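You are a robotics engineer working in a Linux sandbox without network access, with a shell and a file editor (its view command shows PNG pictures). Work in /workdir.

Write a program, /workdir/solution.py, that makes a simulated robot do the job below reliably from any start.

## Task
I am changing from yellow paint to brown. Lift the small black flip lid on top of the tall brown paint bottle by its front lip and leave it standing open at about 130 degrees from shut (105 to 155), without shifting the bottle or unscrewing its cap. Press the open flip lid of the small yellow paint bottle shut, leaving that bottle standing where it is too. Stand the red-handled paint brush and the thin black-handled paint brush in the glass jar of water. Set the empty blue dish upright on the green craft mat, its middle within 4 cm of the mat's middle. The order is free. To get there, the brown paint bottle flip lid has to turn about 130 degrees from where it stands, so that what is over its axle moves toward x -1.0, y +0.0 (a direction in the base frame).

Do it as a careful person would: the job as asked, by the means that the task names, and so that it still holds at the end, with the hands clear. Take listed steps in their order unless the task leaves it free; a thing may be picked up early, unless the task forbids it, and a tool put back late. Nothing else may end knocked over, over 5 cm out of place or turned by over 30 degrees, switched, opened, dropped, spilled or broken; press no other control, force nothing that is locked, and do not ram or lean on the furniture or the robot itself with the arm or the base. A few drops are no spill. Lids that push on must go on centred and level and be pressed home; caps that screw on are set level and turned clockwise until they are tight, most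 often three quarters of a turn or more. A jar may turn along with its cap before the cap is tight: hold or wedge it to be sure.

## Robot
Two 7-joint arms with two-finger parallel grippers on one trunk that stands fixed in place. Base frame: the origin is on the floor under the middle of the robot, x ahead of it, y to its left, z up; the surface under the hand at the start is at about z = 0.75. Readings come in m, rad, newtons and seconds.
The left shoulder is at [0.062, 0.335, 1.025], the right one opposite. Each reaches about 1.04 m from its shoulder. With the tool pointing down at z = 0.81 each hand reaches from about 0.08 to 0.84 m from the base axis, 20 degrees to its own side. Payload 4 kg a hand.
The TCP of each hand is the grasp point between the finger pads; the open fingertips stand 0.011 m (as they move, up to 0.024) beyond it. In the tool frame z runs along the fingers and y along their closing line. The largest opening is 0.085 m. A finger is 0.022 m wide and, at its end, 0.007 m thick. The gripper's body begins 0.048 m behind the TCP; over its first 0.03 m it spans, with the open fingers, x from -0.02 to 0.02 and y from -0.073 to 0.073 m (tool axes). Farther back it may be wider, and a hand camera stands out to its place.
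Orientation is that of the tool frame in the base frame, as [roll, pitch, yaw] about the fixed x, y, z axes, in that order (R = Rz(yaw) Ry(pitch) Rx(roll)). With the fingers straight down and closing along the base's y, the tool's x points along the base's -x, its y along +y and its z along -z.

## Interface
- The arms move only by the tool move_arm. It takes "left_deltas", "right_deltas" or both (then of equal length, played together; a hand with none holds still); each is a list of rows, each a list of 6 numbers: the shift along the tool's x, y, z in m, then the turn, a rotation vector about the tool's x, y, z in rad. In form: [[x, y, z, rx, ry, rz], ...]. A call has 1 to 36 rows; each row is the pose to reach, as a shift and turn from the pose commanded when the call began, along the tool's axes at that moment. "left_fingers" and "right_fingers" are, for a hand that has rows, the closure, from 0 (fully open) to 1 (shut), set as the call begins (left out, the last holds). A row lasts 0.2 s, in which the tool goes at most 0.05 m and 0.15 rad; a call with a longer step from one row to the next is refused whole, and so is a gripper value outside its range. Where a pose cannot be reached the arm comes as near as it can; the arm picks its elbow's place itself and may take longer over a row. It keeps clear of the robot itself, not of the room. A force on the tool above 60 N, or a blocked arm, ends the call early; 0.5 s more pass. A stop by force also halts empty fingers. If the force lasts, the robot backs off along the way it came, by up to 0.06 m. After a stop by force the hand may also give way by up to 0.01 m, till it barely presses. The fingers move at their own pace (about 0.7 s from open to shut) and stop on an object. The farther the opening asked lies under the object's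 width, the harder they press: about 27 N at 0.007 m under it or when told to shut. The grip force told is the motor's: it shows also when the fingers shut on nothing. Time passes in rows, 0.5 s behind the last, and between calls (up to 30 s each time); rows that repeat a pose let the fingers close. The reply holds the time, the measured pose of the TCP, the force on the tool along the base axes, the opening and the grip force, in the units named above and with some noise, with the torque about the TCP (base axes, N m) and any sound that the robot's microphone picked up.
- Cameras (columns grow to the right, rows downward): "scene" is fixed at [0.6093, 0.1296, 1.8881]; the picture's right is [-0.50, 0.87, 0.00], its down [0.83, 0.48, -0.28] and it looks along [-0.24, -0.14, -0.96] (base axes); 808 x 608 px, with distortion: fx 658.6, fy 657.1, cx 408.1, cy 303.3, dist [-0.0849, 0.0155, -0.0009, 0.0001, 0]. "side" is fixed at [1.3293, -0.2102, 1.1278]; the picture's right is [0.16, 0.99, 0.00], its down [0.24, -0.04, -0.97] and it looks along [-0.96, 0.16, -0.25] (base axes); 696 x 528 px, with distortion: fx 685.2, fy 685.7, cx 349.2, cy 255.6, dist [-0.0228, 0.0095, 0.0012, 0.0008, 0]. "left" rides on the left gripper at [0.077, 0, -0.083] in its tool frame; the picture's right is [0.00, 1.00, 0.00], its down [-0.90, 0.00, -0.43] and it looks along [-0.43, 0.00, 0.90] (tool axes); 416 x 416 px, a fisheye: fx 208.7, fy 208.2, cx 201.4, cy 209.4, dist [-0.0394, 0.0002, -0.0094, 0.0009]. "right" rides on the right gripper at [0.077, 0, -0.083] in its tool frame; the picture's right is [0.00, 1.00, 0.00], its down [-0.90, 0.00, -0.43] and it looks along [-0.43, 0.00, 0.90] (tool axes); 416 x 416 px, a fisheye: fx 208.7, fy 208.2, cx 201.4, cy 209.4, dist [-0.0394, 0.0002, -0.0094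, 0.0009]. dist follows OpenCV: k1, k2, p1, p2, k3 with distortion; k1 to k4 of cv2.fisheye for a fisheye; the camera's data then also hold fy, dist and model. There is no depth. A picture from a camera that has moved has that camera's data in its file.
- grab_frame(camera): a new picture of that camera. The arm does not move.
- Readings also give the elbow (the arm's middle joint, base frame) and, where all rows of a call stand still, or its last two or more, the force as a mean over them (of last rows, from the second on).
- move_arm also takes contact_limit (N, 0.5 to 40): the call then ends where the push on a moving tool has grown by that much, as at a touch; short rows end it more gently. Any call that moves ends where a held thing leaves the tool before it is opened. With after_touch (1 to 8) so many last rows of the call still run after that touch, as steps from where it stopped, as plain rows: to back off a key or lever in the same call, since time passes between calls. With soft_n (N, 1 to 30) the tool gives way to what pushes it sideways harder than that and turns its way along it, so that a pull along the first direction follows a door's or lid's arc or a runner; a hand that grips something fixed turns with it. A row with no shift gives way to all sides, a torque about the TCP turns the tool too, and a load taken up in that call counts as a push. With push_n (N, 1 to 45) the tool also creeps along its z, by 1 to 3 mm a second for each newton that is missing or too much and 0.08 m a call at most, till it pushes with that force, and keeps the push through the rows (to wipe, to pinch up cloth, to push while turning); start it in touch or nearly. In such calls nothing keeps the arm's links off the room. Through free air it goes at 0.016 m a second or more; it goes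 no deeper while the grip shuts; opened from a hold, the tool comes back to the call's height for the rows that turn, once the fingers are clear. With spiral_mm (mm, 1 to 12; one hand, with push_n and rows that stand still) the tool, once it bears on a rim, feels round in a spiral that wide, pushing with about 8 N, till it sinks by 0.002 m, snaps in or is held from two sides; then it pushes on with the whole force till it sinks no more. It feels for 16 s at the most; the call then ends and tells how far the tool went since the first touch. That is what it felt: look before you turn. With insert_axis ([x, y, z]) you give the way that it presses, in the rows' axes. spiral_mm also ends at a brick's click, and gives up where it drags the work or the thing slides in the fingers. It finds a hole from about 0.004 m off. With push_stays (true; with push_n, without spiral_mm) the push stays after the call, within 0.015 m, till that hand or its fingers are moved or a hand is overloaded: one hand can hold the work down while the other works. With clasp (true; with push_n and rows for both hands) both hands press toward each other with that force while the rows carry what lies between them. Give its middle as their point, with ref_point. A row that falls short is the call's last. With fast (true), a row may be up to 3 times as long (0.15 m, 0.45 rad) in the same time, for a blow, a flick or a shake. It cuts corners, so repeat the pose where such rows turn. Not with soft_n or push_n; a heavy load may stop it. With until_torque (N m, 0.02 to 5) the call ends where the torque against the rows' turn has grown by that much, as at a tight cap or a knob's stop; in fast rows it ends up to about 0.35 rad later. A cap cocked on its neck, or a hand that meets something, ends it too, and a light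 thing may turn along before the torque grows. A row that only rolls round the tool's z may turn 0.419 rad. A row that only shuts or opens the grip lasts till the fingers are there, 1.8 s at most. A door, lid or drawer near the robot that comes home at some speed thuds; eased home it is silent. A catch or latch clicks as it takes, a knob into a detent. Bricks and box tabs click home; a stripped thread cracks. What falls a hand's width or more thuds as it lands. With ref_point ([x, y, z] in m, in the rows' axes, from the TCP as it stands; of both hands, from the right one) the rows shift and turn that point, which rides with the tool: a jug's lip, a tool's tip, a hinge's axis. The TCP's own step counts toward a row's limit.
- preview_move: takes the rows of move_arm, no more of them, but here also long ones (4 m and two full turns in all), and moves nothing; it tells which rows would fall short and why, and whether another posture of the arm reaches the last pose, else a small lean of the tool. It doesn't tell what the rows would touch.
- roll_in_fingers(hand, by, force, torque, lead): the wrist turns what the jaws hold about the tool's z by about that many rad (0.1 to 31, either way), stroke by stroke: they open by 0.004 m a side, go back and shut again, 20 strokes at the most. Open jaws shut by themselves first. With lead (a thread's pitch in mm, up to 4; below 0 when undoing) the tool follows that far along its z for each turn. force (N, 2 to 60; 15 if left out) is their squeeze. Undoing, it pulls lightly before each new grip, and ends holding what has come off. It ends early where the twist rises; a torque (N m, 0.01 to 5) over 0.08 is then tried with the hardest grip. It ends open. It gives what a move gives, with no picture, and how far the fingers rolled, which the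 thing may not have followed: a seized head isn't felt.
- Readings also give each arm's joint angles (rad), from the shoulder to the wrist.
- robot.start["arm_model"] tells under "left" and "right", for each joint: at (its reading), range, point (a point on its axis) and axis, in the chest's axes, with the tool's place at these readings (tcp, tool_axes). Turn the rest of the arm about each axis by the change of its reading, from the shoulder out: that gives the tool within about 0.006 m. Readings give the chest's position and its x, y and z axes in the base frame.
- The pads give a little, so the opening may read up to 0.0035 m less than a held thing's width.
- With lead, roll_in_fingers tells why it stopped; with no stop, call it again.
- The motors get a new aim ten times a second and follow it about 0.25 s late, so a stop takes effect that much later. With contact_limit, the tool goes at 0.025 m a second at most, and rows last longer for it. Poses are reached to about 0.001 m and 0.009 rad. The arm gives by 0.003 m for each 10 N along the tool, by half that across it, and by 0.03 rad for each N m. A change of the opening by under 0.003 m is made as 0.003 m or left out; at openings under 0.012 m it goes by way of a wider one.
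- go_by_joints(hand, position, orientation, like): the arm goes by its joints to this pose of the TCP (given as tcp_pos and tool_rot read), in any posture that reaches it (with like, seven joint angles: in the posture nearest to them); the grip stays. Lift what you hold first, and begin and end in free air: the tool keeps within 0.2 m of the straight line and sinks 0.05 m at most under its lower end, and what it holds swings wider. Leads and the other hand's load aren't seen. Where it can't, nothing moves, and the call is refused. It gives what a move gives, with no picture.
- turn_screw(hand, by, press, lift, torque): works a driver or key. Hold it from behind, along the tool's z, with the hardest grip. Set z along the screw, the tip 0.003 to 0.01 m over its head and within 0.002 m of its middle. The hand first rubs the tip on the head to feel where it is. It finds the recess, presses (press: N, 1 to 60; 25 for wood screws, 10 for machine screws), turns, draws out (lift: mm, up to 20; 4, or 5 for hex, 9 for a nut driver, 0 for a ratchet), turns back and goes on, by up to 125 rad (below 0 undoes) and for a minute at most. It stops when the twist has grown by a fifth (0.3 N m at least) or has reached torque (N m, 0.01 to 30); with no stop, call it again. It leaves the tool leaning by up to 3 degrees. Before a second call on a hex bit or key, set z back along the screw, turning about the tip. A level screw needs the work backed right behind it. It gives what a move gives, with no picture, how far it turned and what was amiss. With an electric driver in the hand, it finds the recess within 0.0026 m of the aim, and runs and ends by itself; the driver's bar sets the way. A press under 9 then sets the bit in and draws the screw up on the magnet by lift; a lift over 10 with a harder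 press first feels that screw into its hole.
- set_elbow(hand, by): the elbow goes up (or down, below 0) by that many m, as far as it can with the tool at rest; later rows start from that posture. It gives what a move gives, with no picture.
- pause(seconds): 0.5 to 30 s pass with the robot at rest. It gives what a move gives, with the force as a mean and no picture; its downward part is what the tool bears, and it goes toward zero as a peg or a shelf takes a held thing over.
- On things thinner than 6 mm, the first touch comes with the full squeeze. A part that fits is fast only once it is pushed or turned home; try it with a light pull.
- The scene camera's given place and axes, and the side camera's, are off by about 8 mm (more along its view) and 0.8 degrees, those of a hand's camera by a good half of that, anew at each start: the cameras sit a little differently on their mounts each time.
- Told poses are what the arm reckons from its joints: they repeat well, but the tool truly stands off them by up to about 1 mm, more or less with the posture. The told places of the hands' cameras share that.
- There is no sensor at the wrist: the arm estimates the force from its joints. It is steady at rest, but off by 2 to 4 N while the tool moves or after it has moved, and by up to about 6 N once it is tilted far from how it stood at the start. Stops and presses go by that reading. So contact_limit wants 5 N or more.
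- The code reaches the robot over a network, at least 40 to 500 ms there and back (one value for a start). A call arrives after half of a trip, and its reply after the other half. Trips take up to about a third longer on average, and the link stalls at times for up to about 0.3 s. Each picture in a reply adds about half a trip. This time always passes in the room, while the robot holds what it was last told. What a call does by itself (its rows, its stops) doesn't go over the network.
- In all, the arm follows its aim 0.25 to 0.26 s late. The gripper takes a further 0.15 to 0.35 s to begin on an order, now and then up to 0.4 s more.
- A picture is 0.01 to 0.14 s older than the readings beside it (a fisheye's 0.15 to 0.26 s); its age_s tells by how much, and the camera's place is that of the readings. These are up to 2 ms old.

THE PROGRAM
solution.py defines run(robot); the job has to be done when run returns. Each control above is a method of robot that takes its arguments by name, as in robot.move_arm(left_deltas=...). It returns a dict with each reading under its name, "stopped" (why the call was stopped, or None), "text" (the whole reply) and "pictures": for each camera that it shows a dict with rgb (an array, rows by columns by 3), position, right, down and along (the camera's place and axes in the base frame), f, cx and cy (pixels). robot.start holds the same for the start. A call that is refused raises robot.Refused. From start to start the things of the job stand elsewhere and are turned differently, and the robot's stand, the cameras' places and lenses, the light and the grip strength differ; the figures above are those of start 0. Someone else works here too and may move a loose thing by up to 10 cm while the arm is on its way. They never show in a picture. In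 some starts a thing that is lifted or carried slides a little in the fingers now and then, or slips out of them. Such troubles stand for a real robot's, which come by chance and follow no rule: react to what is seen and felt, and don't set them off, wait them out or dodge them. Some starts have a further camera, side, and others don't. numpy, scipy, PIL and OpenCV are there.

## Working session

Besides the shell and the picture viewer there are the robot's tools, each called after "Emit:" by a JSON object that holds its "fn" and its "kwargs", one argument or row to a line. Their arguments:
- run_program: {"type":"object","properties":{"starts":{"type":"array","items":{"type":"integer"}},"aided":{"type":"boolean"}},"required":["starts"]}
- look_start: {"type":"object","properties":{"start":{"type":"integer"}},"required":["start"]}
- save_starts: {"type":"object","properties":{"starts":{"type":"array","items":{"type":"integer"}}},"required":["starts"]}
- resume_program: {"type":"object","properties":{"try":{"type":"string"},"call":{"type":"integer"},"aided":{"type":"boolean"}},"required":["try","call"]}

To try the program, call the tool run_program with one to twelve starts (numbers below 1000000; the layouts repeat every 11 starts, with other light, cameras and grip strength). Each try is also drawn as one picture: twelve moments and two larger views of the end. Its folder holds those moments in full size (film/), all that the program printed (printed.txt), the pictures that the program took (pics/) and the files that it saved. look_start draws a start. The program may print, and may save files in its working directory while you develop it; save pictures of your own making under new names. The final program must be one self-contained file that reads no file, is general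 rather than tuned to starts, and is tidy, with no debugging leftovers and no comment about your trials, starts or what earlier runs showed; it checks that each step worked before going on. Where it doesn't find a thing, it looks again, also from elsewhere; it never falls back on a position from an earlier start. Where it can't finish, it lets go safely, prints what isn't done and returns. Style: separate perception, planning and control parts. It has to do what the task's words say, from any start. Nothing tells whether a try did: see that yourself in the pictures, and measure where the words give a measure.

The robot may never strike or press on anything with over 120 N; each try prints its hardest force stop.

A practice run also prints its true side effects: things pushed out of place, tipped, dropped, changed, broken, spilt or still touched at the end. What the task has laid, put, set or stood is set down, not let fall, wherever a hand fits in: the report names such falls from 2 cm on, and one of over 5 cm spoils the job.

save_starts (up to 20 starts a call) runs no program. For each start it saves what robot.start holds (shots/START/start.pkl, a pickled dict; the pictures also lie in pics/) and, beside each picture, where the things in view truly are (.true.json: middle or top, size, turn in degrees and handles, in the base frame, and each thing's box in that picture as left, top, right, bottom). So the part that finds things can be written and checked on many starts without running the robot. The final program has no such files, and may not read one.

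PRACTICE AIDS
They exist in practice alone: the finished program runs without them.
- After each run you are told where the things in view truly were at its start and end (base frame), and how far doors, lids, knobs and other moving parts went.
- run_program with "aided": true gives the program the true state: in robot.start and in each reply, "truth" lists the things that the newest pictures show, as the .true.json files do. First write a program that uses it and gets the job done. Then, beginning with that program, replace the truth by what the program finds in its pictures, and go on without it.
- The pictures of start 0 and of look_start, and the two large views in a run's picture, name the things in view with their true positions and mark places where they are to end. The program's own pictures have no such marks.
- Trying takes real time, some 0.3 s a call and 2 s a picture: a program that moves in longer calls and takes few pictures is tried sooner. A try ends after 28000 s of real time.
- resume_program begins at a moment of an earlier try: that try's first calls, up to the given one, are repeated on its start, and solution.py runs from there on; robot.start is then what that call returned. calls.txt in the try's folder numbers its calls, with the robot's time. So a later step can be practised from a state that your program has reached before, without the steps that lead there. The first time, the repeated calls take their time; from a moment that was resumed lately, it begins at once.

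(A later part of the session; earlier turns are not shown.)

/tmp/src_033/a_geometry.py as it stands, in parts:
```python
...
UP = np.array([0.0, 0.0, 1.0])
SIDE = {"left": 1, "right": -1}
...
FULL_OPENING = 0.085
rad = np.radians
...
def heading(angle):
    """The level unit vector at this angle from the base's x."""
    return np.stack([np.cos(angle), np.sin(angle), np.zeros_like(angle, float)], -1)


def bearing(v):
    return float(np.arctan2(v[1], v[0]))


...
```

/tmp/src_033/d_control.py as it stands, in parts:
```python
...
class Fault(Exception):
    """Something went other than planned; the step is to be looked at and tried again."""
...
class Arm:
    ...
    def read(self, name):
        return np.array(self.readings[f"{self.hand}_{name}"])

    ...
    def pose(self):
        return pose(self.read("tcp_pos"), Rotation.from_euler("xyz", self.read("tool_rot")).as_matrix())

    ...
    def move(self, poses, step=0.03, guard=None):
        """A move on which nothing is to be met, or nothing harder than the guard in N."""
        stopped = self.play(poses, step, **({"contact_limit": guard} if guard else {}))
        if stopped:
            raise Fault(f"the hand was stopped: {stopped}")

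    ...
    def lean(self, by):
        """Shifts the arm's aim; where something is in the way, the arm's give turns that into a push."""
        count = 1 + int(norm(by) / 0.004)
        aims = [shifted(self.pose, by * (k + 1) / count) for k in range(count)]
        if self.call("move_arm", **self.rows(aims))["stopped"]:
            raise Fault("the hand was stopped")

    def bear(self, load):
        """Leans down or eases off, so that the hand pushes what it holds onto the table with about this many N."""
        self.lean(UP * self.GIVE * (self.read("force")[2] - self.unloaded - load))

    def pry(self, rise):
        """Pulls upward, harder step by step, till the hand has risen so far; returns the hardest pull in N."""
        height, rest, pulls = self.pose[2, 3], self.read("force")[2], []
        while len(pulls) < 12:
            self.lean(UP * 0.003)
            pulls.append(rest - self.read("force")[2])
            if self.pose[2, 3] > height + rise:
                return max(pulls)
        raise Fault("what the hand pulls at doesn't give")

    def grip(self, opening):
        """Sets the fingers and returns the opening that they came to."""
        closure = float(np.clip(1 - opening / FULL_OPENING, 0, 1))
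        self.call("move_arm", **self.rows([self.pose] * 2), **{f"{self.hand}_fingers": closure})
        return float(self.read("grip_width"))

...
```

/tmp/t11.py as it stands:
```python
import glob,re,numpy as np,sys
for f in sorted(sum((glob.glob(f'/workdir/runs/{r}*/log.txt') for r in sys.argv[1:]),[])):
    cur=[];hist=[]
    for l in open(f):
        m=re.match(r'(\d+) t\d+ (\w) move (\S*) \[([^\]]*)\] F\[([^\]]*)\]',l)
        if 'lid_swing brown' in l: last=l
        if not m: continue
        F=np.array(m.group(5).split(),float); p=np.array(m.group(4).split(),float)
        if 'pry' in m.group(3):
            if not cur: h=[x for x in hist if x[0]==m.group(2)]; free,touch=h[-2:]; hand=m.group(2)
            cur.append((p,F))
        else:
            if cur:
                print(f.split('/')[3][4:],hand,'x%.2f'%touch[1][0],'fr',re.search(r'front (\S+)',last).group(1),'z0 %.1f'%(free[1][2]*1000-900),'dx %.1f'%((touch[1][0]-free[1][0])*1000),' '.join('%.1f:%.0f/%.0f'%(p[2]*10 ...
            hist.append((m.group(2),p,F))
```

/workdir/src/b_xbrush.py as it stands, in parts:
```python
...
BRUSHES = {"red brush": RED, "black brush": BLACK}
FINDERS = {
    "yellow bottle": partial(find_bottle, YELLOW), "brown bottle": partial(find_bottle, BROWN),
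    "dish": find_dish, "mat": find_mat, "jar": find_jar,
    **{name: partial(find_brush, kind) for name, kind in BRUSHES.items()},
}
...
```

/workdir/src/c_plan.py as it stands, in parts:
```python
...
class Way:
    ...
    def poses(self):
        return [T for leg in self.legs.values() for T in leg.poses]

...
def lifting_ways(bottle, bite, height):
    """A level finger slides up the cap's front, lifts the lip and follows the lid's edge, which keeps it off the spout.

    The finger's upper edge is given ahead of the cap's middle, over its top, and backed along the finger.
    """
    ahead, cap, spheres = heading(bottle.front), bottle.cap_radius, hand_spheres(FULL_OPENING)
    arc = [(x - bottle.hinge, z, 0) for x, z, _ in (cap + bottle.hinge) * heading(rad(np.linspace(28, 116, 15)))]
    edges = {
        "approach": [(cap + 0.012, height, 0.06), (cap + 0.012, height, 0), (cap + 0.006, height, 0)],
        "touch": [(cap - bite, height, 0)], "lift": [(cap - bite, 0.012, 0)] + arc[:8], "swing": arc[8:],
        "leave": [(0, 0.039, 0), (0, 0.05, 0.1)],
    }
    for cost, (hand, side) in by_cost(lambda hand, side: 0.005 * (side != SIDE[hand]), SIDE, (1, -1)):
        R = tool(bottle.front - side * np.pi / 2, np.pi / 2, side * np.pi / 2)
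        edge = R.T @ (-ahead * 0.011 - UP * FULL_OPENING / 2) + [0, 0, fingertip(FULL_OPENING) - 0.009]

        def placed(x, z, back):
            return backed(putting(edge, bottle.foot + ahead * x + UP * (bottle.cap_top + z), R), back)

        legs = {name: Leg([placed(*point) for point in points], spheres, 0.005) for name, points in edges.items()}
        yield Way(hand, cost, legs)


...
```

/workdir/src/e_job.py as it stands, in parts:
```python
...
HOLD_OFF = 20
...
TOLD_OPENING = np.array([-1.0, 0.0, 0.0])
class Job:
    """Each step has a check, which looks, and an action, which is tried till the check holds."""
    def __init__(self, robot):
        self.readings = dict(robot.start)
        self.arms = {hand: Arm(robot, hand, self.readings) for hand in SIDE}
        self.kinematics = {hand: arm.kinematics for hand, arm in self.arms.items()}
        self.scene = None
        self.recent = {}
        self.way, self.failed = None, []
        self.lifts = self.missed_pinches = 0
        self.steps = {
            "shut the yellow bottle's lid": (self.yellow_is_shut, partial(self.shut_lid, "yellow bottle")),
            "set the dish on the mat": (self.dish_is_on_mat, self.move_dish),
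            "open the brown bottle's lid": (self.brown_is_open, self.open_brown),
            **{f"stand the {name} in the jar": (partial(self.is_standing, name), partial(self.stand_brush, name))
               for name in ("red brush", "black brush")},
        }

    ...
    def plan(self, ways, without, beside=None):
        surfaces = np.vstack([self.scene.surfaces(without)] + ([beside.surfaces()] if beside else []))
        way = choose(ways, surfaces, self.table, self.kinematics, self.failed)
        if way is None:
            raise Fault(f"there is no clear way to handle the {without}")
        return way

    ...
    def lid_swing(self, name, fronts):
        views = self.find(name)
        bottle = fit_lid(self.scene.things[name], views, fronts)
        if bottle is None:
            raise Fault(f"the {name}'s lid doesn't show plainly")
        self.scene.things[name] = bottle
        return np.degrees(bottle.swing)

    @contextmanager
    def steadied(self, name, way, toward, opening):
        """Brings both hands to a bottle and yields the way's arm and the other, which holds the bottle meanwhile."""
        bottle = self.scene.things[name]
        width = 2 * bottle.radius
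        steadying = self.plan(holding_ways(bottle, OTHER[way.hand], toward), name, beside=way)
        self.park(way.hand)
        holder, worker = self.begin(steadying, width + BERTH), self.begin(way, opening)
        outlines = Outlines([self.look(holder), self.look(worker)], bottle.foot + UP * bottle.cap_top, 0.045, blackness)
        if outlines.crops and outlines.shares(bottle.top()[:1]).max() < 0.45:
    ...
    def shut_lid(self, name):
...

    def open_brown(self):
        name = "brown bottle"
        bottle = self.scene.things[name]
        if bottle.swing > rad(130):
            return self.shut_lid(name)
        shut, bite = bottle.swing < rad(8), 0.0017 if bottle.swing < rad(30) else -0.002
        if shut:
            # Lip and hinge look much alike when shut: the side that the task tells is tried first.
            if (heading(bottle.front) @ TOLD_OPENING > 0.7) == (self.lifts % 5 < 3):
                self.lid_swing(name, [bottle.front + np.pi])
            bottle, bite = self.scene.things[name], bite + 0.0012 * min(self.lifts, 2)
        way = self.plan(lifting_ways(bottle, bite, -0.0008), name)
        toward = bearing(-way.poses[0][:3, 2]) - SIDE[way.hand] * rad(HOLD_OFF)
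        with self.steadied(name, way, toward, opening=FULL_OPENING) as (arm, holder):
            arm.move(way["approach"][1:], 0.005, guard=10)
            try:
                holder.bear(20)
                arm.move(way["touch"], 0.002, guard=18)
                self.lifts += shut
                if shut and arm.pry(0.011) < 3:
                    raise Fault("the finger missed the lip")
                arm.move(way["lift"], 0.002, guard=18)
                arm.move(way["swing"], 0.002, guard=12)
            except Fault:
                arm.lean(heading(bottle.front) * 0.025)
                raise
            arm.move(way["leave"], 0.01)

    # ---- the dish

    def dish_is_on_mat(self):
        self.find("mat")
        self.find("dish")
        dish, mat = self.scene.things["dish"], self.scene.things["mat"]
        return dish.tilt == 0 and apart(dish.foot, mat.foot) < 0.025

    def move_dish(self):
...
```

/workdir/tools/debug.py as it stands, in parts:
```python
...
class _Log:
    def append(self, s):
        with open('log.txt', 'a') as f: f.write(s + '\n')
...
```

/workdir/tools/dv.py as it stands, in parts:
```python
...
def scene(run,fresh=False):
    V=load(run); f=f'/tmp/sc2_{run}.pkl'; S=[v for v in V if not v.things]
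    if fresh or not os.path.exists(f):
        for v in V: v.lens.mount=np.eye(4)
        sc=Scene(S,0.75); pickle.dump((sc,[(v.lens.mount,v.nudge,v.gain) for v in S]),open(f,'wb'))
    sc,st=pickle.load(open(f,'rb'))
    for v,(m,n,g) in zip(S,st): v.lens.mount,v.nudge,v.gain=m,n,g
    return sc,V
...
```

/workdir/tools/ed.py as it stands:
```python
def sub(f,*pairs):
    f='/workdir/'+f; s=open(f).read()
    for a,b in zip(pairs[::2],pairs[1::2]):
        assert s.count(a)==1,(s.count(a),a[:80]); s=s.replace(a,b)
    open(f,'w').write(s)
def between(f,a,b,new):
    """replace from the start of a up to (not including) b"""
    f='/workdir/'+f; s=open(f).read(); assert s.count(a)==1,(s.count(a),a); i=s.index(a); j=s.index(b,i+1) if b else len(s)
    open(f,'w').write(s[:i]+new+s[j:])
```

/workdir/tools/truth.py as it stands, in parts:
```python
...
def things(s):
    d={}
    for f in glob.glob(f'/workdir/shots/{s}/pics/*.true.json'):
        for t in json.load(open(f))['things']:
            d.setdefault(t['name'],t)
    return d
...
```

Emit:
{"fn": "run_program", "kwargs": {
  "starts": [149,141,147,145,139,131,144,130],
  "aided": true
}}

```text
start 149: the program ran to its end; ended at 320 s after 175 calls; force stops 0; side effects: none; picture: runs/035_start149/film.png
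truly, at the start (base frame, m): brown paint bottle flip lid middle [0.637, 0.101, 0.9], turned to -0.0 degrees (shut 0.0, open 165.0); flat paint brush middle [0.664, -0.275, 0.754], turned -180.0 degrees; brush water jar middle [0.525, -0.335, 0.797], turned 90.0 degrees; round paint brush middle [0.779, -0.275, 0.754], turned -179.0 degrees; blue mixing dish middle [0.605, -0.245, 0.764], turned 90.0 degrees; green craft mat middle [0.503, 0.301, 0.751], turned 145.0 degrees; yellow paint bottle flip lid middle [0.503, -0.203, 0.855], turned to 100.0 degrees (shut 0.0, open 165.0); white paint bottle flip lid middle [0.491, -0.245, 0.846], turned to -0.0 degrees (shut 0.0, open 165.0); white paint bottle cap middle [0.49, -0.245, 0.835], turned 75.0 degrees; loaded glue stick middle [0.337, 0.011, 0.881], slid to 0.0 (shut 0.0, open 0.055); yellow paint bottle cap middle [0.52, -0.2, 0.835], turned 100.0 degrees; brown paint bottle cap middle [0.637, 0.101, 0.889], turned 90.0 degrees; glue gun plug middle [0.412, -0.352, 0.789], turned 90.0 degrees; white paint bottle middle [0.49, -0.245, 0.794], turned 75.0 degrees; hot glue gun middle [0.354, -0.006, 0.827], turned 90.0 degrees; yellow paint bottle middle [0.52, -0.2, 0.794], turned 100.0 degrees
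truly, at the end (base frame, m): brown paint bottle flip lid middle [0.615, 0.098, 0.904], turned to 137.1 degrees (shut 0.0, open 165.0); flat paint brush middle [0.664, -0.275, 0.754], turned -180.0 degrees; brush water jar middle [0.525, -0.335, 0.797], turned 90.0 degrees; round paint brush middle [0.779, -0.275, 0.754], turned -179.0 degrees; blue mixing dish middle [0.605, -0.245, 0.764], turned 90.0 degrees; green craft mat middle [0.503, 0.301, 0.751], turned 145.0 degrees; yellow paint bottle flip lid middle [0.503, -0.203, 0.855], turned to 100.0 degrees (shut 0.0, open 165.0); heat tool plug middle [0.412, -0.448, 0.789], turned 90.0 degrees; glue gun plug middle [0.412, -0.352, 0.789], turned 90.0 degrees; heat tool switch middle [0.585, -0.539, 0.803], slid to 0.0 (shut 0.0, open 0.006)
truly, parts that move: brown paint bottle flip lid turns from 0 (shut) to 165 (open) degrees: -0 at the start, -0 to 137.1 on the way, 137.1 at the end; yellow paint bottle flip lid turns from 0 (shut) to 165 (open) degrees: 100 at the start, 100 to 100 on the way, 100 at the end; white paint bottle flip lid turns from 0 (shut) to 165 (open) degrees: -0 at the start, -0 to -0 on the way, -0 at the end; loaded glue stick slides from 0 (shut) to 55 (open) mm: 0 at the start, 0 to 0 on the way, 0 at the end; glue gun trigger turns from 0 (shut) to 20 (open) degrees: -0 at the start, -0 to -0 on the way, -0 at the end; glue gun switch slides from 0 (shut) to 5 (open) mm: -0 at the start, -0 to -0 on the way, -0 at the end; decoupage glue bottle flip lid turns from 0 (shut) to 165 (open) degrees: -0 at the start, -0 to -0 on the way, -0 at the end; heat tool switch slides from 0 (shut) to 6 (open) mm: 0 at the start, 0 to 0 on the way, 0 at the end
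[105] Trying to open the brown bottle's lid: what the hand pulls at doesn't give
[175] The job is done.
[175] real 383 cpu 49

start 141: the program ran to its end; ended at 221 s after 114 calls; force stops 0; side effects: none; picture: runs/035_start141/film.png
truly, at the start (base frame, m): brown paint bottle flip lid middle [0.587, 0.151, 0.9], turned to -0.0 degrees (shut 0.0, open 165.0); flat paint brush middle [0.614, -0.225, 0.754], turned -180.0 degrees; brush water jar middle [0.475, -0.285, 0.797], turned 90.0 degrees; round paint brush middle [0.729, -0.225, 0.754], turned -179.0 degrees; blue mixing dish middle [0.555, -0.195, 0.764], turned 90.0 degrees; green craft mat middle [0.453, 0.351, 0.751], turned 145.0 degrees; yellow paint bottle flip lid middle [0.453, -0.153, 0.855], turned to 100.0 degrees (shut 0.0, open 165.0); white paint bottle flip lid middle [0.441, -0.195, 0.846], turned to -0.0 degrees (shut 0.0, open 165.0); white paint bottle cap middle [0.44, -0.195, 0.835], turned 75.0 degrees; yellow paint bottle cap middle [0.47, -0.15, 0.835], turned 100.0 degrees; white paint bottle middle [0.44, -0.195, 0.794], turned 75.0 degrees; yellow paint bottle middle [0.47, -0.15, 0.794], turned 100.0 degrees; brown paint bottle cap middle [0.587, 0.151, 0.889], turned 90.0 degrees; glue gun plug middle [0.362, -0.302, 0.789], turned 90.0 degrees; loaded glue stick middle [0.287, 0.061, 0.881], slid to 0.0 (shut 0.0, open 0.055); heat tool plug middle [0.362, -0.398, 0.789], turned 90.0 degrees
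truly, at the end (base frame, m): brown paint bottle flip lid middle [0.562, 0.15, 0.905], turned to 131.0 degrees (shut 0.0, open 165.0); flat paint brush middle [0.614, -0.225, 0.754], turned -180.0 degrees; brush water jar middle [0.475, -0.285, 0.797], turned 90.0 degrees; round paint brush middle [0.729, -0.225, 0.754], turned -179.0 degrees; blue mixing dish middle [0.555, -0.195, 0.764], turned 90.0 degrees; green craft mat middle [0.453, 0.351, 0.751], turned 145.0 degrees; yellow paint bottle flip lid middle [0.453, -0.153, 0.855], turned to 100.0 degrees (shut 0.0, open 165.0); heat tool plug middle [0.362, -0.398, 0.789], turned 90.0 degrees; heat tool switch middle [0.535, -0.489, 0.803], slid to 0.0 (shut 0.0, open 0.006); glue gun plug middle [0.362, -0.302, 0.789], turned 90.0 degrees; craft heat tool middle [0.539, -0.461, 0.776], turned 82.0 degrees
truly, parts that move: brown paint bottle flip lid turns from 0 (shut) to 165 (open) degrees: -0 at the start, -0 to 131 on the way, 131 at the end; yellow paint bottle flip lid turns from 0 (shut) to 165 (open) degrees: 100 at the start, 100 to 100 on the way, 100 at the end; white paint bottle flip lid turns from 0 (shut) to 165 (open) degrees: -0 at the start, -0 to -0 on the way, -0 at the end; loaded glue stick slides from 0 (shut) to 55 (open) mm: 0 at the start, 0 to 0 on the way, 0 at the end; decoupage glue bottle flip lid turns from 0 (shut) to 165 (open) degrees: -0 at the start, -0 to -0 on the way, -0 at the end; glue gun trigger turns from 0 (shut) to 20 (open) degrees: -0 at the start, -0 to -0 on the way, -0 at the end; glue gun switch slides from 0 (shut) to 5 (open) mm: -0 at the start, -0 to -0 on the way, -0 at the end; heat tool switch slides from 0 (shut) to 6 (open) mm: 0 at the start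, 0 to 0 on the way, 0 at the end
[114] The job is done.
[114] real 322 cpu 49

start 147: the program ran to its end; ended at 253 s after 115 calls; force stops 0; side effects: none; picture: runs/035_start147/film.png
truly, at the start (base frame, m): brown paint bottle flip lid middle [0.587, 0.151, 0.9], turned to -0.0 degrees (shut 0.0, open 165.0); flat paint brush middle [0.614, -0.225, 0.754], turned -180.0 degrees; brush water jar middle [0.469, -0.277, 0.797], turned -174.0 degrees; round paint brush middle [0.729, -0.225, 0.754], turned -179.0 degrees; blue mixing dish middle [0.555, -0.195, 0.764], turned 90.0 degrees; green craft mat middle [0.453, 0.351, 0.751], turned 145.0 degrees; yellow paint bottle flip lid middle [0.453, -0.153, 0.855], turned to 100.0 degrees (shut 0.0, open 165.0); white paint bottle flip lid middle [0.441, -0.195, 0.846], turned to -0.0 degrees (shut 0.0, open 165.0); white paint bottle cap middle [0.44, -0.195, 0.835], turned 75.0 degrees; yellow paint bottle cap middle [0.47, -0.15, 0.835], turned 100.0 degrees; brown paint bottle cap middle [0.587, 0.151, 0.889], turned 90.0 degrees; glue gun plug middle [0.362, -0.302, 0.789], turned 90.0 degrees; white paint bottle middle [0.44, -0.195, 0.794], turned 75.0 degrees; loaded glue stick middle [0.287, 0.061, 0.881], slid to 0.0 (shut 0.0, open 0.055); heat tool plug middle [0.362, -0.398, 0.789], turned 90.0 degrees; yellow paint bottle middle [0.47, -0.15, 0.794], turned 100.0 degrees
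truly, at the end (base frame, m): brown paint bottle flip lid middle [0.562, 0.15, 0.906], turned to 128.2 degrees (shut 0.0, open 165.0); flat paint brush middle [0.614, -0.225, 0.754], turned -180.0 degrees; brush water jar middle [0.469, -0.277, 0.797], turned -174.0 degrees; round paint brush middle [0.729, -0.225, 0.754], turned -179.0 degrees; blue mixing dish middle [0.555, -0.195, 0.764], turned 90.0 degrees; green craft mat middle [0.453, 0.351, 0.751], turned 145.0 degrees; yellow paint bottle flip lid middle [0.453, -0.153, 0.855], turned to 100.0 degrees (shut 0.0, open 165.0); heat tool plug middle [0.362, -0.398, 0.789], turned 90.0 degrees; heat tool switch middle [0.535, -0.489, 0.803], slid to 0.0 (shut 0.0, open 0.006); glue gun plug middle [0.362, -0.302, 0.789], turned 90.0 degrees; craft heat tool middle [0.539, -0.461, 0.776], turned 82.0 degrees
truly, parts that move: brown paint bottle flip lid turns from 0 (shut) to 165 (open) degrees: -0 at the start, -0 to 128.2 on the way, 128.2 at the end; yellow paint bottle flip lid turns from 0 (shut) to 165 (open) degrees: 100 at the start, 100 to 100 on the way, 100 at the end; white paint bottle flip lid turns from 0 (shut) to 165 (open) degrees: -0 at the start, -0 to -0 on the way, -0 at the end; loaded glue stick slides from 0 (shut) to 55 (open) mm: 0 at the start, 0 to 0 on the way, 0 at the end; decoupage glue bottle flip lid turns from 0 (shut) to 165 (open) degrees: -0 at the start, -0 to -0 on the way, -0 at the end; glue gun trigger turns from 0 (shut) to 20 (open) degrees: -0 at the start, -0 to -0 on the way, -0 at the end; glue gun switch slides from 0 (shut) to 5 (open) mm: -0 at the start, -0 to -0 on the way, -0 at the end; heat tool switch slides from 0 (shut) to 6 (open) mm: 0 at the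 start, 0 to 0 on the way, 0 at the end
[115] The job is done.
[115] real 331 cpu 50

start 145: the program ran to its end; ended at 246 s after 115 calls; force stops 0; side effects: none; picture: runs/035_start145/film.png
truly, at the start (base frame, m): brown paint bottle flip lid middle [0.587, 0.101, 0.9], turned to -0.0 degrees (shut 0.0, open 165.0); flat paint brush middle [0.614, -0.275, 0.754], turned -180.0 degrees; brush water jar middle [0.461, -0.338, 0.797], turned 0.0 degrees; round paint brush middle [0.729, -0.275, 0.754], turned -179.0 degrees; blue mixing dish middle [0.555, -0.245, 0.764], turned 90.0 degrees; green craft mat middle [0.453, 0.301, 0.751], turned 145.0 degrees; yellow paint bottle flip lid middle [0.453, -0.203, 0.855], turned to 100.0 degrees (shut 0.0, open 165.0); brown paint bottle cap middle [0.587, 0.101, 0.889], turned 90.0 degrees; white paint bottle flip lid middle [0.441, -0.245, 0.846], turned to -0.0 degrees (shut 0.0, open 165.0); white paint bottle cap middle [0.44, -0.245, 0.835], turned 75.0 degrees; yellow paint bottle cap middle [0.47, -0.2, 0.835], turned 100.0 degrees; loaded glue stick middle [0.287, 0.011, 0.881], slid to 0.0 (shut 0.0, open 0.055); glue gun plug middle [0.362, -0.352, 0.789], turned 90.0 degrees; white paint bottle middle [0.44, -0.245, 0.794], turned 75.0 degrees; brown paint bottle middle [0.587, 0.101, 0.821], turned 90.0 degrees; heat tool plug middle [0.362, -0.448, 0.789], turned 90.0 degrees
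truly, at the end (base frame, m): brown paint bottle flip lid middle [0.561, 0.1, 0.904], turned to 135.2 degrees (shut 0.0, open 165.0); flat paint brush middle [0.614, -0.275, 0.754], turned -180.0 degrees; brush water jar middle [0.461, -0.338, 0.797], turned 0.0 degrees; round paint brush middle [0.729, -0.275, 0.754], turned -179.0 degrees; blue mixing dish middle [0.555, -0.245, 0.764], turned 90.0 degrees; green craft mat middle [0.453, 0.301, 0.751], turned 145.0 degrees; yellow paint bottle flip lid middle [0.453, -0.203, 0.855], turned to 100.0 degrees (shut 0.0, open 165.0); heat tool plug middle [0.362, -0.448, 0.789], turned 90.0 degrees; heat tool switch middle [0.535, -0.539, 0.803], slid to 0.0 (shut 0.0, open 0.006); glue gun plug middle [0.362, -0.352, 0.789], turned 90.0 degrees; craft heat tool middle [0.539, -0.511, 0.776], turned 82.0 degrees
truly, parts that move: brown paint bottle flip lid turns from 0 (shut) to 165 (open) degrees: -0 at the start, -0 to 135.2 on the way, 135.2 at the end; yellow paint bottle flip lid turns from 0 (shut) to 165 (open) degrees: 100 at the start, 100 to 100 on the way, 100 at the end; white paint bottle flip lid turns from 0 (shut) to 165 (open) degrees: -0 at the start, -0 to -0 on the way, -0 at the end; loaded glue stick slides from 0 (shut) to 55 (open) mm: 0 at the start, 0 to 0 on the way, 0 at the end; decoupage glue bottle flip lid turns from 0 (shut) to 165 (open) degrees: -0 at the start, -0 to -0 on the way, -0 at the end; glue gun trigger turns from 0 (shut) to 20 (open) degrees: -0 at the start, -0 to -0 on the way, -0 at the end; glue gun switch slides from 0 (shut) to 5 (open) mm: -0 at the start, -0 to -0 on the way, -0 at the end; heat tool switch slides from 0 (shut) to 6 (open) mm: 0 at the start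, 0 to 0 on the way, 0 at the end
[115] The job is done.
[115] real 322 cpu 47

start 139: the program ran to its end; ended at 244 s after 114 calls; force stops 0; side effects: none; picture: runs/035_start139/film.png
truly, at the start (base frame, m): brown paint bottle flip lid middle [0.537, 0.151, 0.9], turned to -0.0 degrees (shut 0.0, open 165.0); flat paint brush middle [0.564, -0.225, 0.754], turned -180.0 degrees; brush water jar middle [0.425, -0.285, 0.797], turned 90.0 degrees; round paint brush middle [0.679, -0.225, 0.754], turned -179.0 degrees; blue mixing dish middle [0.505, -0.195, 0.764], turned 90.0 degrees; green craft mat middle [0.403, 0.351, 0.751], turned 145.0 degrees; yellow paint bottle flip lid middle [0.403, -0.153, 0.855], turned to 100.0 degrees (shut 0.0, open 165.0); brown paint bottle cap middle [0.537, 0.151, 0.889], turned 90.0 degrees; white paint bottle flip lid middle [0.391, -0.195, 0.846], turned to -0.0 degrees (shut 0.0, open 165.0); yellow paint bottle cap middle [0.42, -0.15, 0.835], turned 100.0 degrees; brown paint bottle middle [0.537, 0.151, 0.821], turned 90.0 degrees; white paint bottle cap middle [0.39, -0.195, 0.835], turned 75.0 degrees; decoupage glue bottle flip lid middle [0.596, 0.16, 0.842], turned to -0.0 degrees (shut 0.0, open 165.0); decoupage glue bottle cap middle [0.595, 0.16, 0.832], turned 98.0 degrees; loaded glue stick middle [0.237, 0.061, 0.881], slid to 0.0 (shut 0.0, open 0.055); torn piece of paper wipe middle [0.376, 0.117, 0.757], its own corners [[0.425, 0.104, 0.76], [0.401, 0.154, 0.754], [0.324, 0.127, 0.76], [0.36, 0.075, 0.759]], 70% lying open
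truly, at the end (base frame, m): brown paint bottle flip lid middle [0.513, 0.15, 0.906], turned to 128.6 degrees (shut 0.0, open 165.0); flat paint brush middle [0.564, -0.225, 0.754], turned -180.0 degrees; brush water jar middle [0.425, -0.285, 0.797], turned 90.0 degrees; round paint brush middle [0.679, -0.225, 0.754], turned -179.0 degrees; blue mixing dish middle [0.505, -0.195, 0.764], turned 90.0 degrees; green craft mat middle [0.403, 0.351, 0.751], turned 145.0 degrees; yellow paint bottle flip lid middle [0.403, -0.153, 0.855], turned to 100.0 degrees (shut 0.0, open 165.0); heat tool plug middle [0.312, -0.398, 0.789], turned 90.0 degrees; heat tool switch middle [0.485, -0.489, 0.803], slid to 0.0 (shut 0.0, open 0.006); craft heat tool middle [0.489, -0.461, 0.776], turned 82.0 degrees; glue gun plug middle [0.312, -0.302, 0.789], turned 90.0 degrees
truly, parts that move: brown paint bottle flip lid turns from 0 (shut) to 165 (open) degrees: -0 at the start, -0 to 128.6 on the way, 128.6 at the end; yellow paint bottle flip lid turns from 0 (shut) to 165 (open) degrees: 100 at the start, 100 to 100 on the way, 100 at the end; white paint bottle flip lid turns from 0 (shut) to 165 (open) degrees: -0 at the start, -0 to -0 on the way, -0 at the end; decoupage glue bottle flip lid turns from 0 (shut) to 165 (open) degrees: -0 at the start, -0 to -0 on the way, -0 at the end; loaded glue stick slides from 0 (shut) to 55 (open) mm: 0 at the start, 0 to 0 on the way, 0 at the end; glue gun trigger turns from 0 (shut) to 20 (open) degrees: -0 at the start, -0 to -0 on the way, -0 at the end; heat tool switch slides from 0 (shut) to 6 (open) mm: 0 at the start, 0 to 0 on the way, 0 at the end
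[114] The job is done.
[114] real 320 cpu 49

start 131: the program ran to its end; ended at 225 s after 113 calls; force stops 0; side effects: none; picture: runs/035_start131/film.png
truly, at the start (base frame, m): brown paint bottle flip lid middle [0.537, 0.101, 0.9], turned to -0.0 degrees (shut 0.0, open 165.0); flat paint brush middle [0.564, -0.275, 0.754], turned -180.0 degrees; brush water jar middle [0.425, -0.335, 0.797], turned 90.0 degrees; round paint brush middle [0.679, -0.275, 0.754], turned -179.0 degrees; blue mixing dish middle [0.505, -0.245, 0.764], turned 90.0 degrees; green craft mat middle [0.403, 0.301, 0.751], turned 145.0 degrees; yellow paint bottle flip lid middle [0.403, -0.203, 0.855], turned to 100.0 degrees (shut 0.0, open 165.0); white paint bottle flip lid middle [0.391, -0.245, 0.846], turned to -0.0 degrees (shut 0.0, open 165.0); white paint bottle cap middle [0.39, -0.245, 0.835], turned 75.0 degrees; yellow paint bottle cap middle [0.42, -0.2, 0.835], turned 100.0 degrees; brown paint bottle cap middle [0.537, 0.101, 0.889], turned 90.0 degrees; white paint bottle middle [0.39, -0.245, 0.794], turned 75.0 degrees; yellow paint bottle middle [0.42, -0.2, 0.794], turned 100.0 degrees; glue gun plug middle [0.312, -0.352, 0.789], turned 90.0 degrees; heat tool plug middle [0.312, -0.448, 0.789], turned 90.0 degrees; yellow paint dish middle [0.515, -0.155, 0.764], turned 90.0 degrees
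truly, at the end (base frame, m): brown paint bottle flip lid middle [0.513, 0.1, 0.906], turned to 128.8 degrees (shut 0.0, open 165.0); flat paint brush middle [0.564, -0.275, 0.754], turned -180.0 degrees; brush water jar middle [0.425, -0.335, 0.797], turned 90.0 degrees; round paint brush middle [0.679, -0.275, 0.754], turned -179.0 degrees; blue mixing dish middle [0.505, -0.245, 0.764], turned 90.0 degrees; green craft mat middle [0.403, 0.301, 0.751], turned 145.0 degrees; yellow paint bottle flip lid middle [0.403, -0.203, 0.855], turned to 100.0 degrees (shut 0.0, open 165.0); heat tool plug middle [0.312, -0.448, 0.789], turned 90.0 degrees; heat tool switch middle [0.485, -0.539, 0.803], slid to 0.0 (shut 0.0, open 0.006); glue gun plug middle [0.312, -0.352, 0.789], turned 90.0 degrees; craft heat tool middle [0.489, -0.511, 0.776], turned 82.0 degrees
truly, parts that move: brown paint bottle flip lid turns from 0 (shut) to 165 (open) degrees: -0 at the start, -0 to 128.8 on the way, 128.8 at the end; yellow paint bottle flip lid turns from 0 (shut) to 165 (open) degrees: 100 at the start, 100 to 100 on the way, 100 at the end; white paint bottle flip lid turns from 0 (shut) to 165 (open) degrees: -0 at the start, -0 to -0 on the way, -0 at the end; decoupage glue bottle flip lid turns from 0 (shut) to 165 (open) degrees: -0 at the start, -0 to -0 on the way, -0 at the end; loaded glue stick slides from 0 (shut) to 55 (open) mm: 0 at the start, 0 to 0 on the way, 0 at the end; heat tool switch slides from 0 (shut) to 6 (open) mm: 0 at the start, 0 to 0 on the way, 0 at the end; glue gun trigger turns from 0 (shut) to 20 (open) degrees: -0 at the start, -0 to -0 on the way, -0 at the end
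[113] The job is done.
[113] real 318 cpu 48

start 144: the program ran to its end; ended at 240 s after 114 calls; force stops 0; side effects: none; picture: runs/035_start144/film.png
truly, at the start (base frame, m): brown paint bottle flip lid middle [0.537, 0.051, 0.9], turned to -0.0 degrees (shut 0.0, open 165.0); flat paint brush middle [0.564, -0.325, 0.754], turned -180.0 degrees; brush water jar middle [0.415, -0.373, 0.797], turned -82.0 degrees; round paint brush middle [0.679, -0.325, 0.754], turned -179.0 degrees; blue mixing dish middle [0.505, -0.295, 0.764], turned 90.0 degrees; green craft mat middle [0.403, 0.251, 0.751], turned 145.0 degrees; yellow paint bottle flip lid middle [0.403, -0.253, 0.855], turned to 100.0 degrees (shut 0.0, open 165.0); brown paint bottle cap middle [0.537, 0.051, 0.889], turned 90.0 degrees; white paint bottle flip lid middle [0.391, -0.295, 0.846], turned to -0.0 degrees (shut 0.0, open 165.0); white paint bottle cap middle [0.39, -0.295, 0.835], turned 75.0 degrees; yellow paint bottle cap middle [0.42, -0.25, 0.835], turned 100.0 degrees; white paint bottle middle [0.39, -0.295, 0.794], turned 75.0 degrees; decoupage glue bottle flip lid middle [0.596, 0.06, 0.842], turned to -0.0 degrees (shut 0.0, open 165.0); glue gun plug middle [0.312, -0.402, 0.789], turned 90.0 degrees; brown paint bottle middle [0.537, 0.051, 0.821], turned 90.0 degrees; yellow paint bottle middle [0.42, -0.25, 0.794], turned 100.0 degrees
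truly, at the end (base frame, m): brown paint bottle flip lid middle [0.512, 0.052, 0.906], turned to 127.0 degrees (shut 0.0, open 165.0); flat paint brush middle [0.564, -0.325, 0.754], turned -180.0 degrees; brush water jar middle [0.415, -0.373, 0.797], turned -82.0 degrees; round paint brush middle [0.679, -0.325, 0.754], turned -179.0 degrees; blue mixing dish middle [0.505, -0.295, 0.764], turned 90.0 degrees; green craft mat middle [0.403, 0.251, 0.751], turned 145.0 degrees; yellow paint bottle flip lid middle [0.403, -0.253, 0.855], turned to 100.0 degrees (shut 0.0, open 165.0); heat tool plug middle [0.312, -0.498, 0.789], turned 90.0 degrees; glue gun plug middle [0.312, -0.402, 0.789], turned 90.0 degrees; heat tool switch middle [0.485, -0.589, 0.803], slid to 0.0 (shut 0.0, open 0.006); craft heat tool middle [0.489, -0.561, 0.776], turned 82.0 degrees; white paint bottle flip lid middle [0.391, -0.295, 0.846], turned to -0.0 degrees (shut 0.0, open 165.0); white paint bottle cap middle [0.39, -0.295, 0.835], turned 75.0 degrees; power block lead middle [0.34, -0.592, 0.64]
truly, parts that move: brown paint bottle flip lid turns from 0 (shut) to 165 (open) degrees: -0 at the start, -0 to 127 on the way, 127 at the end; yellow paint bottle flip lid turns from 0 (shut) to 165 (open) degrees: 100 at the start, 100 to 100 on the way, 100 at the end; white paint bottle flip lid turns from 0 (shut) to 165 (open) degrees: -0 at the start, -0 to -0 on the way, -0 at the end; decoupage glue bottle flip lid turns from 0 (shut) to 165 (open) degrees: -0 at the start, -0 to -0 on the way, -0 at the end; heat tool switch slides from 0 (shut) to 6 (open) mm: 0 at the start, 0 to 0 on the way, 0 at the end; loaded glue stick slides from 0 (shut) to 55 (open) mm: 0 at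 the start, 0 to 0 on the way, 0 at the end; glue gun trigger turns from 0 (shut) to 20 (open) degrees: -0 at the start, -0 to -0 on the way, -0 at the end
[114] The job is done.
[114] real 334 cpu 49

start 130: the program ran to its end; ended at 268 s after 114 calls; force stops 0; side effects: none; picture: runs/035_start130/film.png
truly, at the start (base frame, m): brown paint bottle flip lid middle [0.587, 0.151, 0.9], turned to -0.0 degrees (shut 0.0, open 165.0); flat paint brush middle [0.614, -0.225, 0.754], turned -180.0 degrees; brush water jar middle [0.475, -0.285, 0.797], turned 90.0 degrees; round paint brush middle [0.729, -0.225, 0.754], turned -179.0 degrees; blue mixing dish middle [0.555, -0.195, 0.764], turned 90.0 degrees; green craft mat middle [0.453, 0.351, 0.751], turned 145.0 degrees; yellow paint bottle flip lid middle [0.453, -0.153, 0.855], turned to 100.0 degrees (shut 0.0, open 165.0); brown paint bottle cap middle [0.587, 0.151, 0.889], turned 90.0 degrees; loaded glue stick middle [0.287, 0.061, 0.881], slid to 0.0 (shut 0.0, open 0.055); white paint bottle flip lid middle [0.441, -0.195, 0.846], turned to -0.0 degrees (shut 0.0, open 165.0); white paint bottle cap middle [0.44, -0.195, 0.835], turned 75.0 degrees; yellow paint bottle cap middle [0.47, -0.15, 0.835], turned 100.0 degrees; hot glue gun middle [0.304, 0.044, 0.827], turned 90.0 degrees; brown paint bottle middle [0.587, 0.151, 0.821], turned 90.0 degrees; glue gun plug middle [0.362, -0.302, 0.789], turned 90.0 degrees; decoupage glue bottle flip lid middle [0.646, 0.16, 0.842], turned to -0.0 degrees (shut 0.0, open 165.0)
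truly, at the end (base frame, m): brown paint bottle flip lid middle [0.563, 0.149, 0.906], turned to 125.7 degrees (shut 0.0, open 165.0); flat paint brush middle [0.614, -0.225, 0.754], turned -180.0 degrees; brush water jar middle [0.475, -0.285, 0.797], turned 90.0 degrees; round paint brush middle [0.729, -0.225, 0.754], turned -179.0 degrees; blue mixing dish middle [0.555, -0.195, 0.764], turned 90.0 degrees; green craft mat middle [0.453, 0.351, 0.751], turned 145.0 degrees; yellow paint bottle flip lid middle [0.453, -0.153, 0.855], turned to 100.0 degrees (shut 0.0, open 165.0); heat tool plug middle [0.362, -0.398, 0.789], turned 90.0 degrees; heat tool switch middle [0.535, -0.489, 0.803], slid to 0.0 (shut 0.0, open 0.006); glue gun plug middle [0.362, -0.302, 0.789], turned 90.0 degrees; craft heat tool middle [0.539, -0.461, 0.776], turned 82.0 degrees
truly, parts that move: brown paint bottle flip lid turns from 0 (shut) to 165 (open) degrees: -0 at the start, -0 to 125.7 on the way, 125.7 at the end; yellow paint bottle flip lid turns from 0 (shut) to 165 (open) degrees: 100 at the start, 100 to 100 on the way, 100 at the end; loaded glue stick slides from 0 (shut) to 55 (open) mm: 0 at the start, 0 to 0 on the way, 0 at the end; white paint bottle flip lid turns from 0 (shut) to 165 (open) degrees: -0 at the start, -0 to -0 on the way, -0 at the end; decoupage glue bottle flip lid turns from 0 (shut) to 165 (open) degrees: -0 at the start, -0 to -0 on the way, -0 at the end; glue gun trigger turns from 0 (shut) to 20 (open) degrees: -0 at the start, -0 to -0 on the way, -0 at the end; glue gun switch slides from 0 (shut) to 5 (open) mm: -0 at the start, -0 to -0 on the way, -0 at the end; heat tool switch slides from 0 (shut) to 6 (open) mm: 0 at the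 start, 0 to 0 on the way, 0 at the end
[114] The job is done.
[114] real 339 cpu 48
```

```bash
cd /workdir; python3 /tmp/t11.py 035
```

```text
start130 r x0.61 fr 361 z0 37.2 dx -8.0 37.8:1/2 37.9:2/2 38.6:2/2 41.4:1/3 41.8:2/3 42.0:3/3 42.4:4/3 49.2:0/3
start131 r x0.56 fr 0 z0 39.0 dx -5.5 39.6:0/4 39.8:2/3 40.4:1/4 40.8:3/5 43.4:2/4 47.0:0/3 48.9:-2/3
start139 r x0.56 fr 2 z0 38.7 dx -5.8 38.1:1/4 38.3:3/4 39.1:5/4 41.4:2/2 42.2:3/1 42.4:4/3 42.9:7/3 47.4:3/1
start141 r x0.61 fr 360 z0 38.6 dx -5.6 39.0:0/4 39.2:1/5 39.3:3/5 40.8:3/5 42.6:2/4 42.9:2/3 43.6:4/2 50.5:-2/2
start144 l x0.56 fr 0 z0 36.7 dx -6.7 37.2:1/3 37.3:2/4 37.8:3/4 39.8:3/3 41.9:2/3 42.6:4/4 43.0:6/3 48.5:-1/2
start145 r x0.61 fr -0 z0 39.0 dx -5.2 38.6:-0/4 38.7:2/3 39.2:2/3 40.9:2/4 42.9:2/3 43.9:2/3 44.3:4/3 44.9:4/3 51.1:-1/2
start147 r x0.61 fr 1 z0 38.4 dx -6.6 38.3:1/3 38.4:3/3 38.8:4/4 40.5:3/3 41.1:5/2 43.5:5/2 43.7:5/2 43.9:6/2 51.3:1/0
start149 r x0.66 fr 1 z0 38.4 dx -6.2 37.8:1/5 37.8:2/4 38.0:4/4 38.1:5/4 38.1:6/4 38.2:8/4 38.3:9/4 38.4:11/4 38.5:13/4 38.5:13/4 38.5:14/5 38.5:14/5 38.5:14/5 38.5:14/5 38.5:14/6
start149 r x0.66 fr 1 z0 37.9 dx -5.9 38.1:1/7 38.3:2/7 38.1:4/7 38.6:5/6 40.7:4/6 41.7:5/6 41.9:6/6 44.8:5/6 46.6:4/6 53.0:-2/4
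```

```bash
cd /workdir; python3 - <<'E'
exec(open('/workdir/tools/ed.py').read())
between('src/d_control.py','    def pry(self','    def grip(self','''    def pry(self, rise, most):
        """Pulls upward step by step till the hand has risen so far; returns the hardest pull in N."""
        height, rest, pulls = self.pose[2, 3], self.read("force")[2], [0]
        while self.pose[2, 3] < height + rise:
            if pulls[-1] > most or len(pulls) > 8:
                raise Snagged("what the hand pulls at doesn't give")
            self.lean(UP * 0.003)
            pulls.append(rest - self.read("force")[2])
        return max(pulls)

''')
sub('src/d_control.py','''@contextmanager
def noted''','''class Snagged(Fault):
    """A finger has caught on something that doesn't move."""


@contextmanager
def noted''')
between('src/e_job.py','    def open_brown(self','    # ---- the dish','''    def open_brown(self):
        """The finger comes in between the cap's edge and the lip: higher after a snag, lower and deeper after a miss."""
        name = "brown bottle"
        bottle, misses = self.scene.things[name], self.lifts - self.snags
        if bottle.swing > rad(130):
            return self.shut_lid(name)
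        shut, bite = bottle.swing < rad(8), 0.0017 if bottle.swing < rad(30) else -0.002
        if shut:
            # Lip and hinge look much alike when shut: the side that the task tells is tried first.
            if (heading(bottle.front) @ TOLD_OPENING > 0.7) == (self.lifts % 5 < 3):
                self.lid_swing(name, [bottle.front + np.pi])
            bottle, bite = self.scene.things[name], bite + 0.0012 * min(misses, 2)
        way = self.plan(lifting_ways(bottle, bite, 0.0004 + 0.0017 * np.clip(self.snags - misses, -2, 2)), name)
        toward = bearing(-way.poses[0][:3, 2]) - SIDE[way.hand] * rad(HOLD_OFF)
        with self.steadied(name, way, toward, opening=FULL_OPENING) as (arm, holder):
            arm.move(way["approach"][1:], 0.005, guard=10)
            try:
                holder.bear(20)
                arm.move(way["touch"], 0.002, guard=18)
                self.lifts += shut
                if shut and arm.pry(0.008, most=12) < 2:
                    raise Fault("the finger missed the lip")
                arm.move(way["lift"], 0.002, guard=18)
                arm.move(way["swing"], 0.002, guard=12)
            except Fault as fault:
                self.snags += isinstance(fault, Snagged)
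                arm.lean(heading(bottle.front) * 0.025)
                raise
            arm.move(way["leave"], 0.01)

''')
sub('src/e_job.py','self.lifts = self.missed_pinches = 0','self.lifts = self.snags = self.missed_pinches = 0')
sub('src/c_plan.py','''    """A level finger slides up the cap's front, lifts the lip and follows the lid's edge, which keeps it off the spout.

    The finger's upper edge is given ahead of the cap's middle, over its top, and backed along the finger.
''','''    """A level finger comes in under the lip, lifts it and follows the lid's edge, which keeps it off the spout.

    The finger's upper edge is given ahead of the cap's middle, over its top, and backed along the finger.
''')
E
awk 'length>120' src/*.py; cat > /tmp/x_b.py <<'E'

ATTEMPTS, ROUNDS = 3, 1
for _n in BRUSHES: del FINDERS[_n]
_init = Job.__init__
def _i(self, robot):
    _init(self, robot); self.steps = {k: v for k, v in self.steps.items() if 'brown' in k}
Job.__init__ = _i
E
tools/build.sh debug /tmp/x_b.py
```

```text
        """The finger comes in between the cap's edge and the lip: higher after a snag, lower and deeper after a miss."""
1977 lines
```

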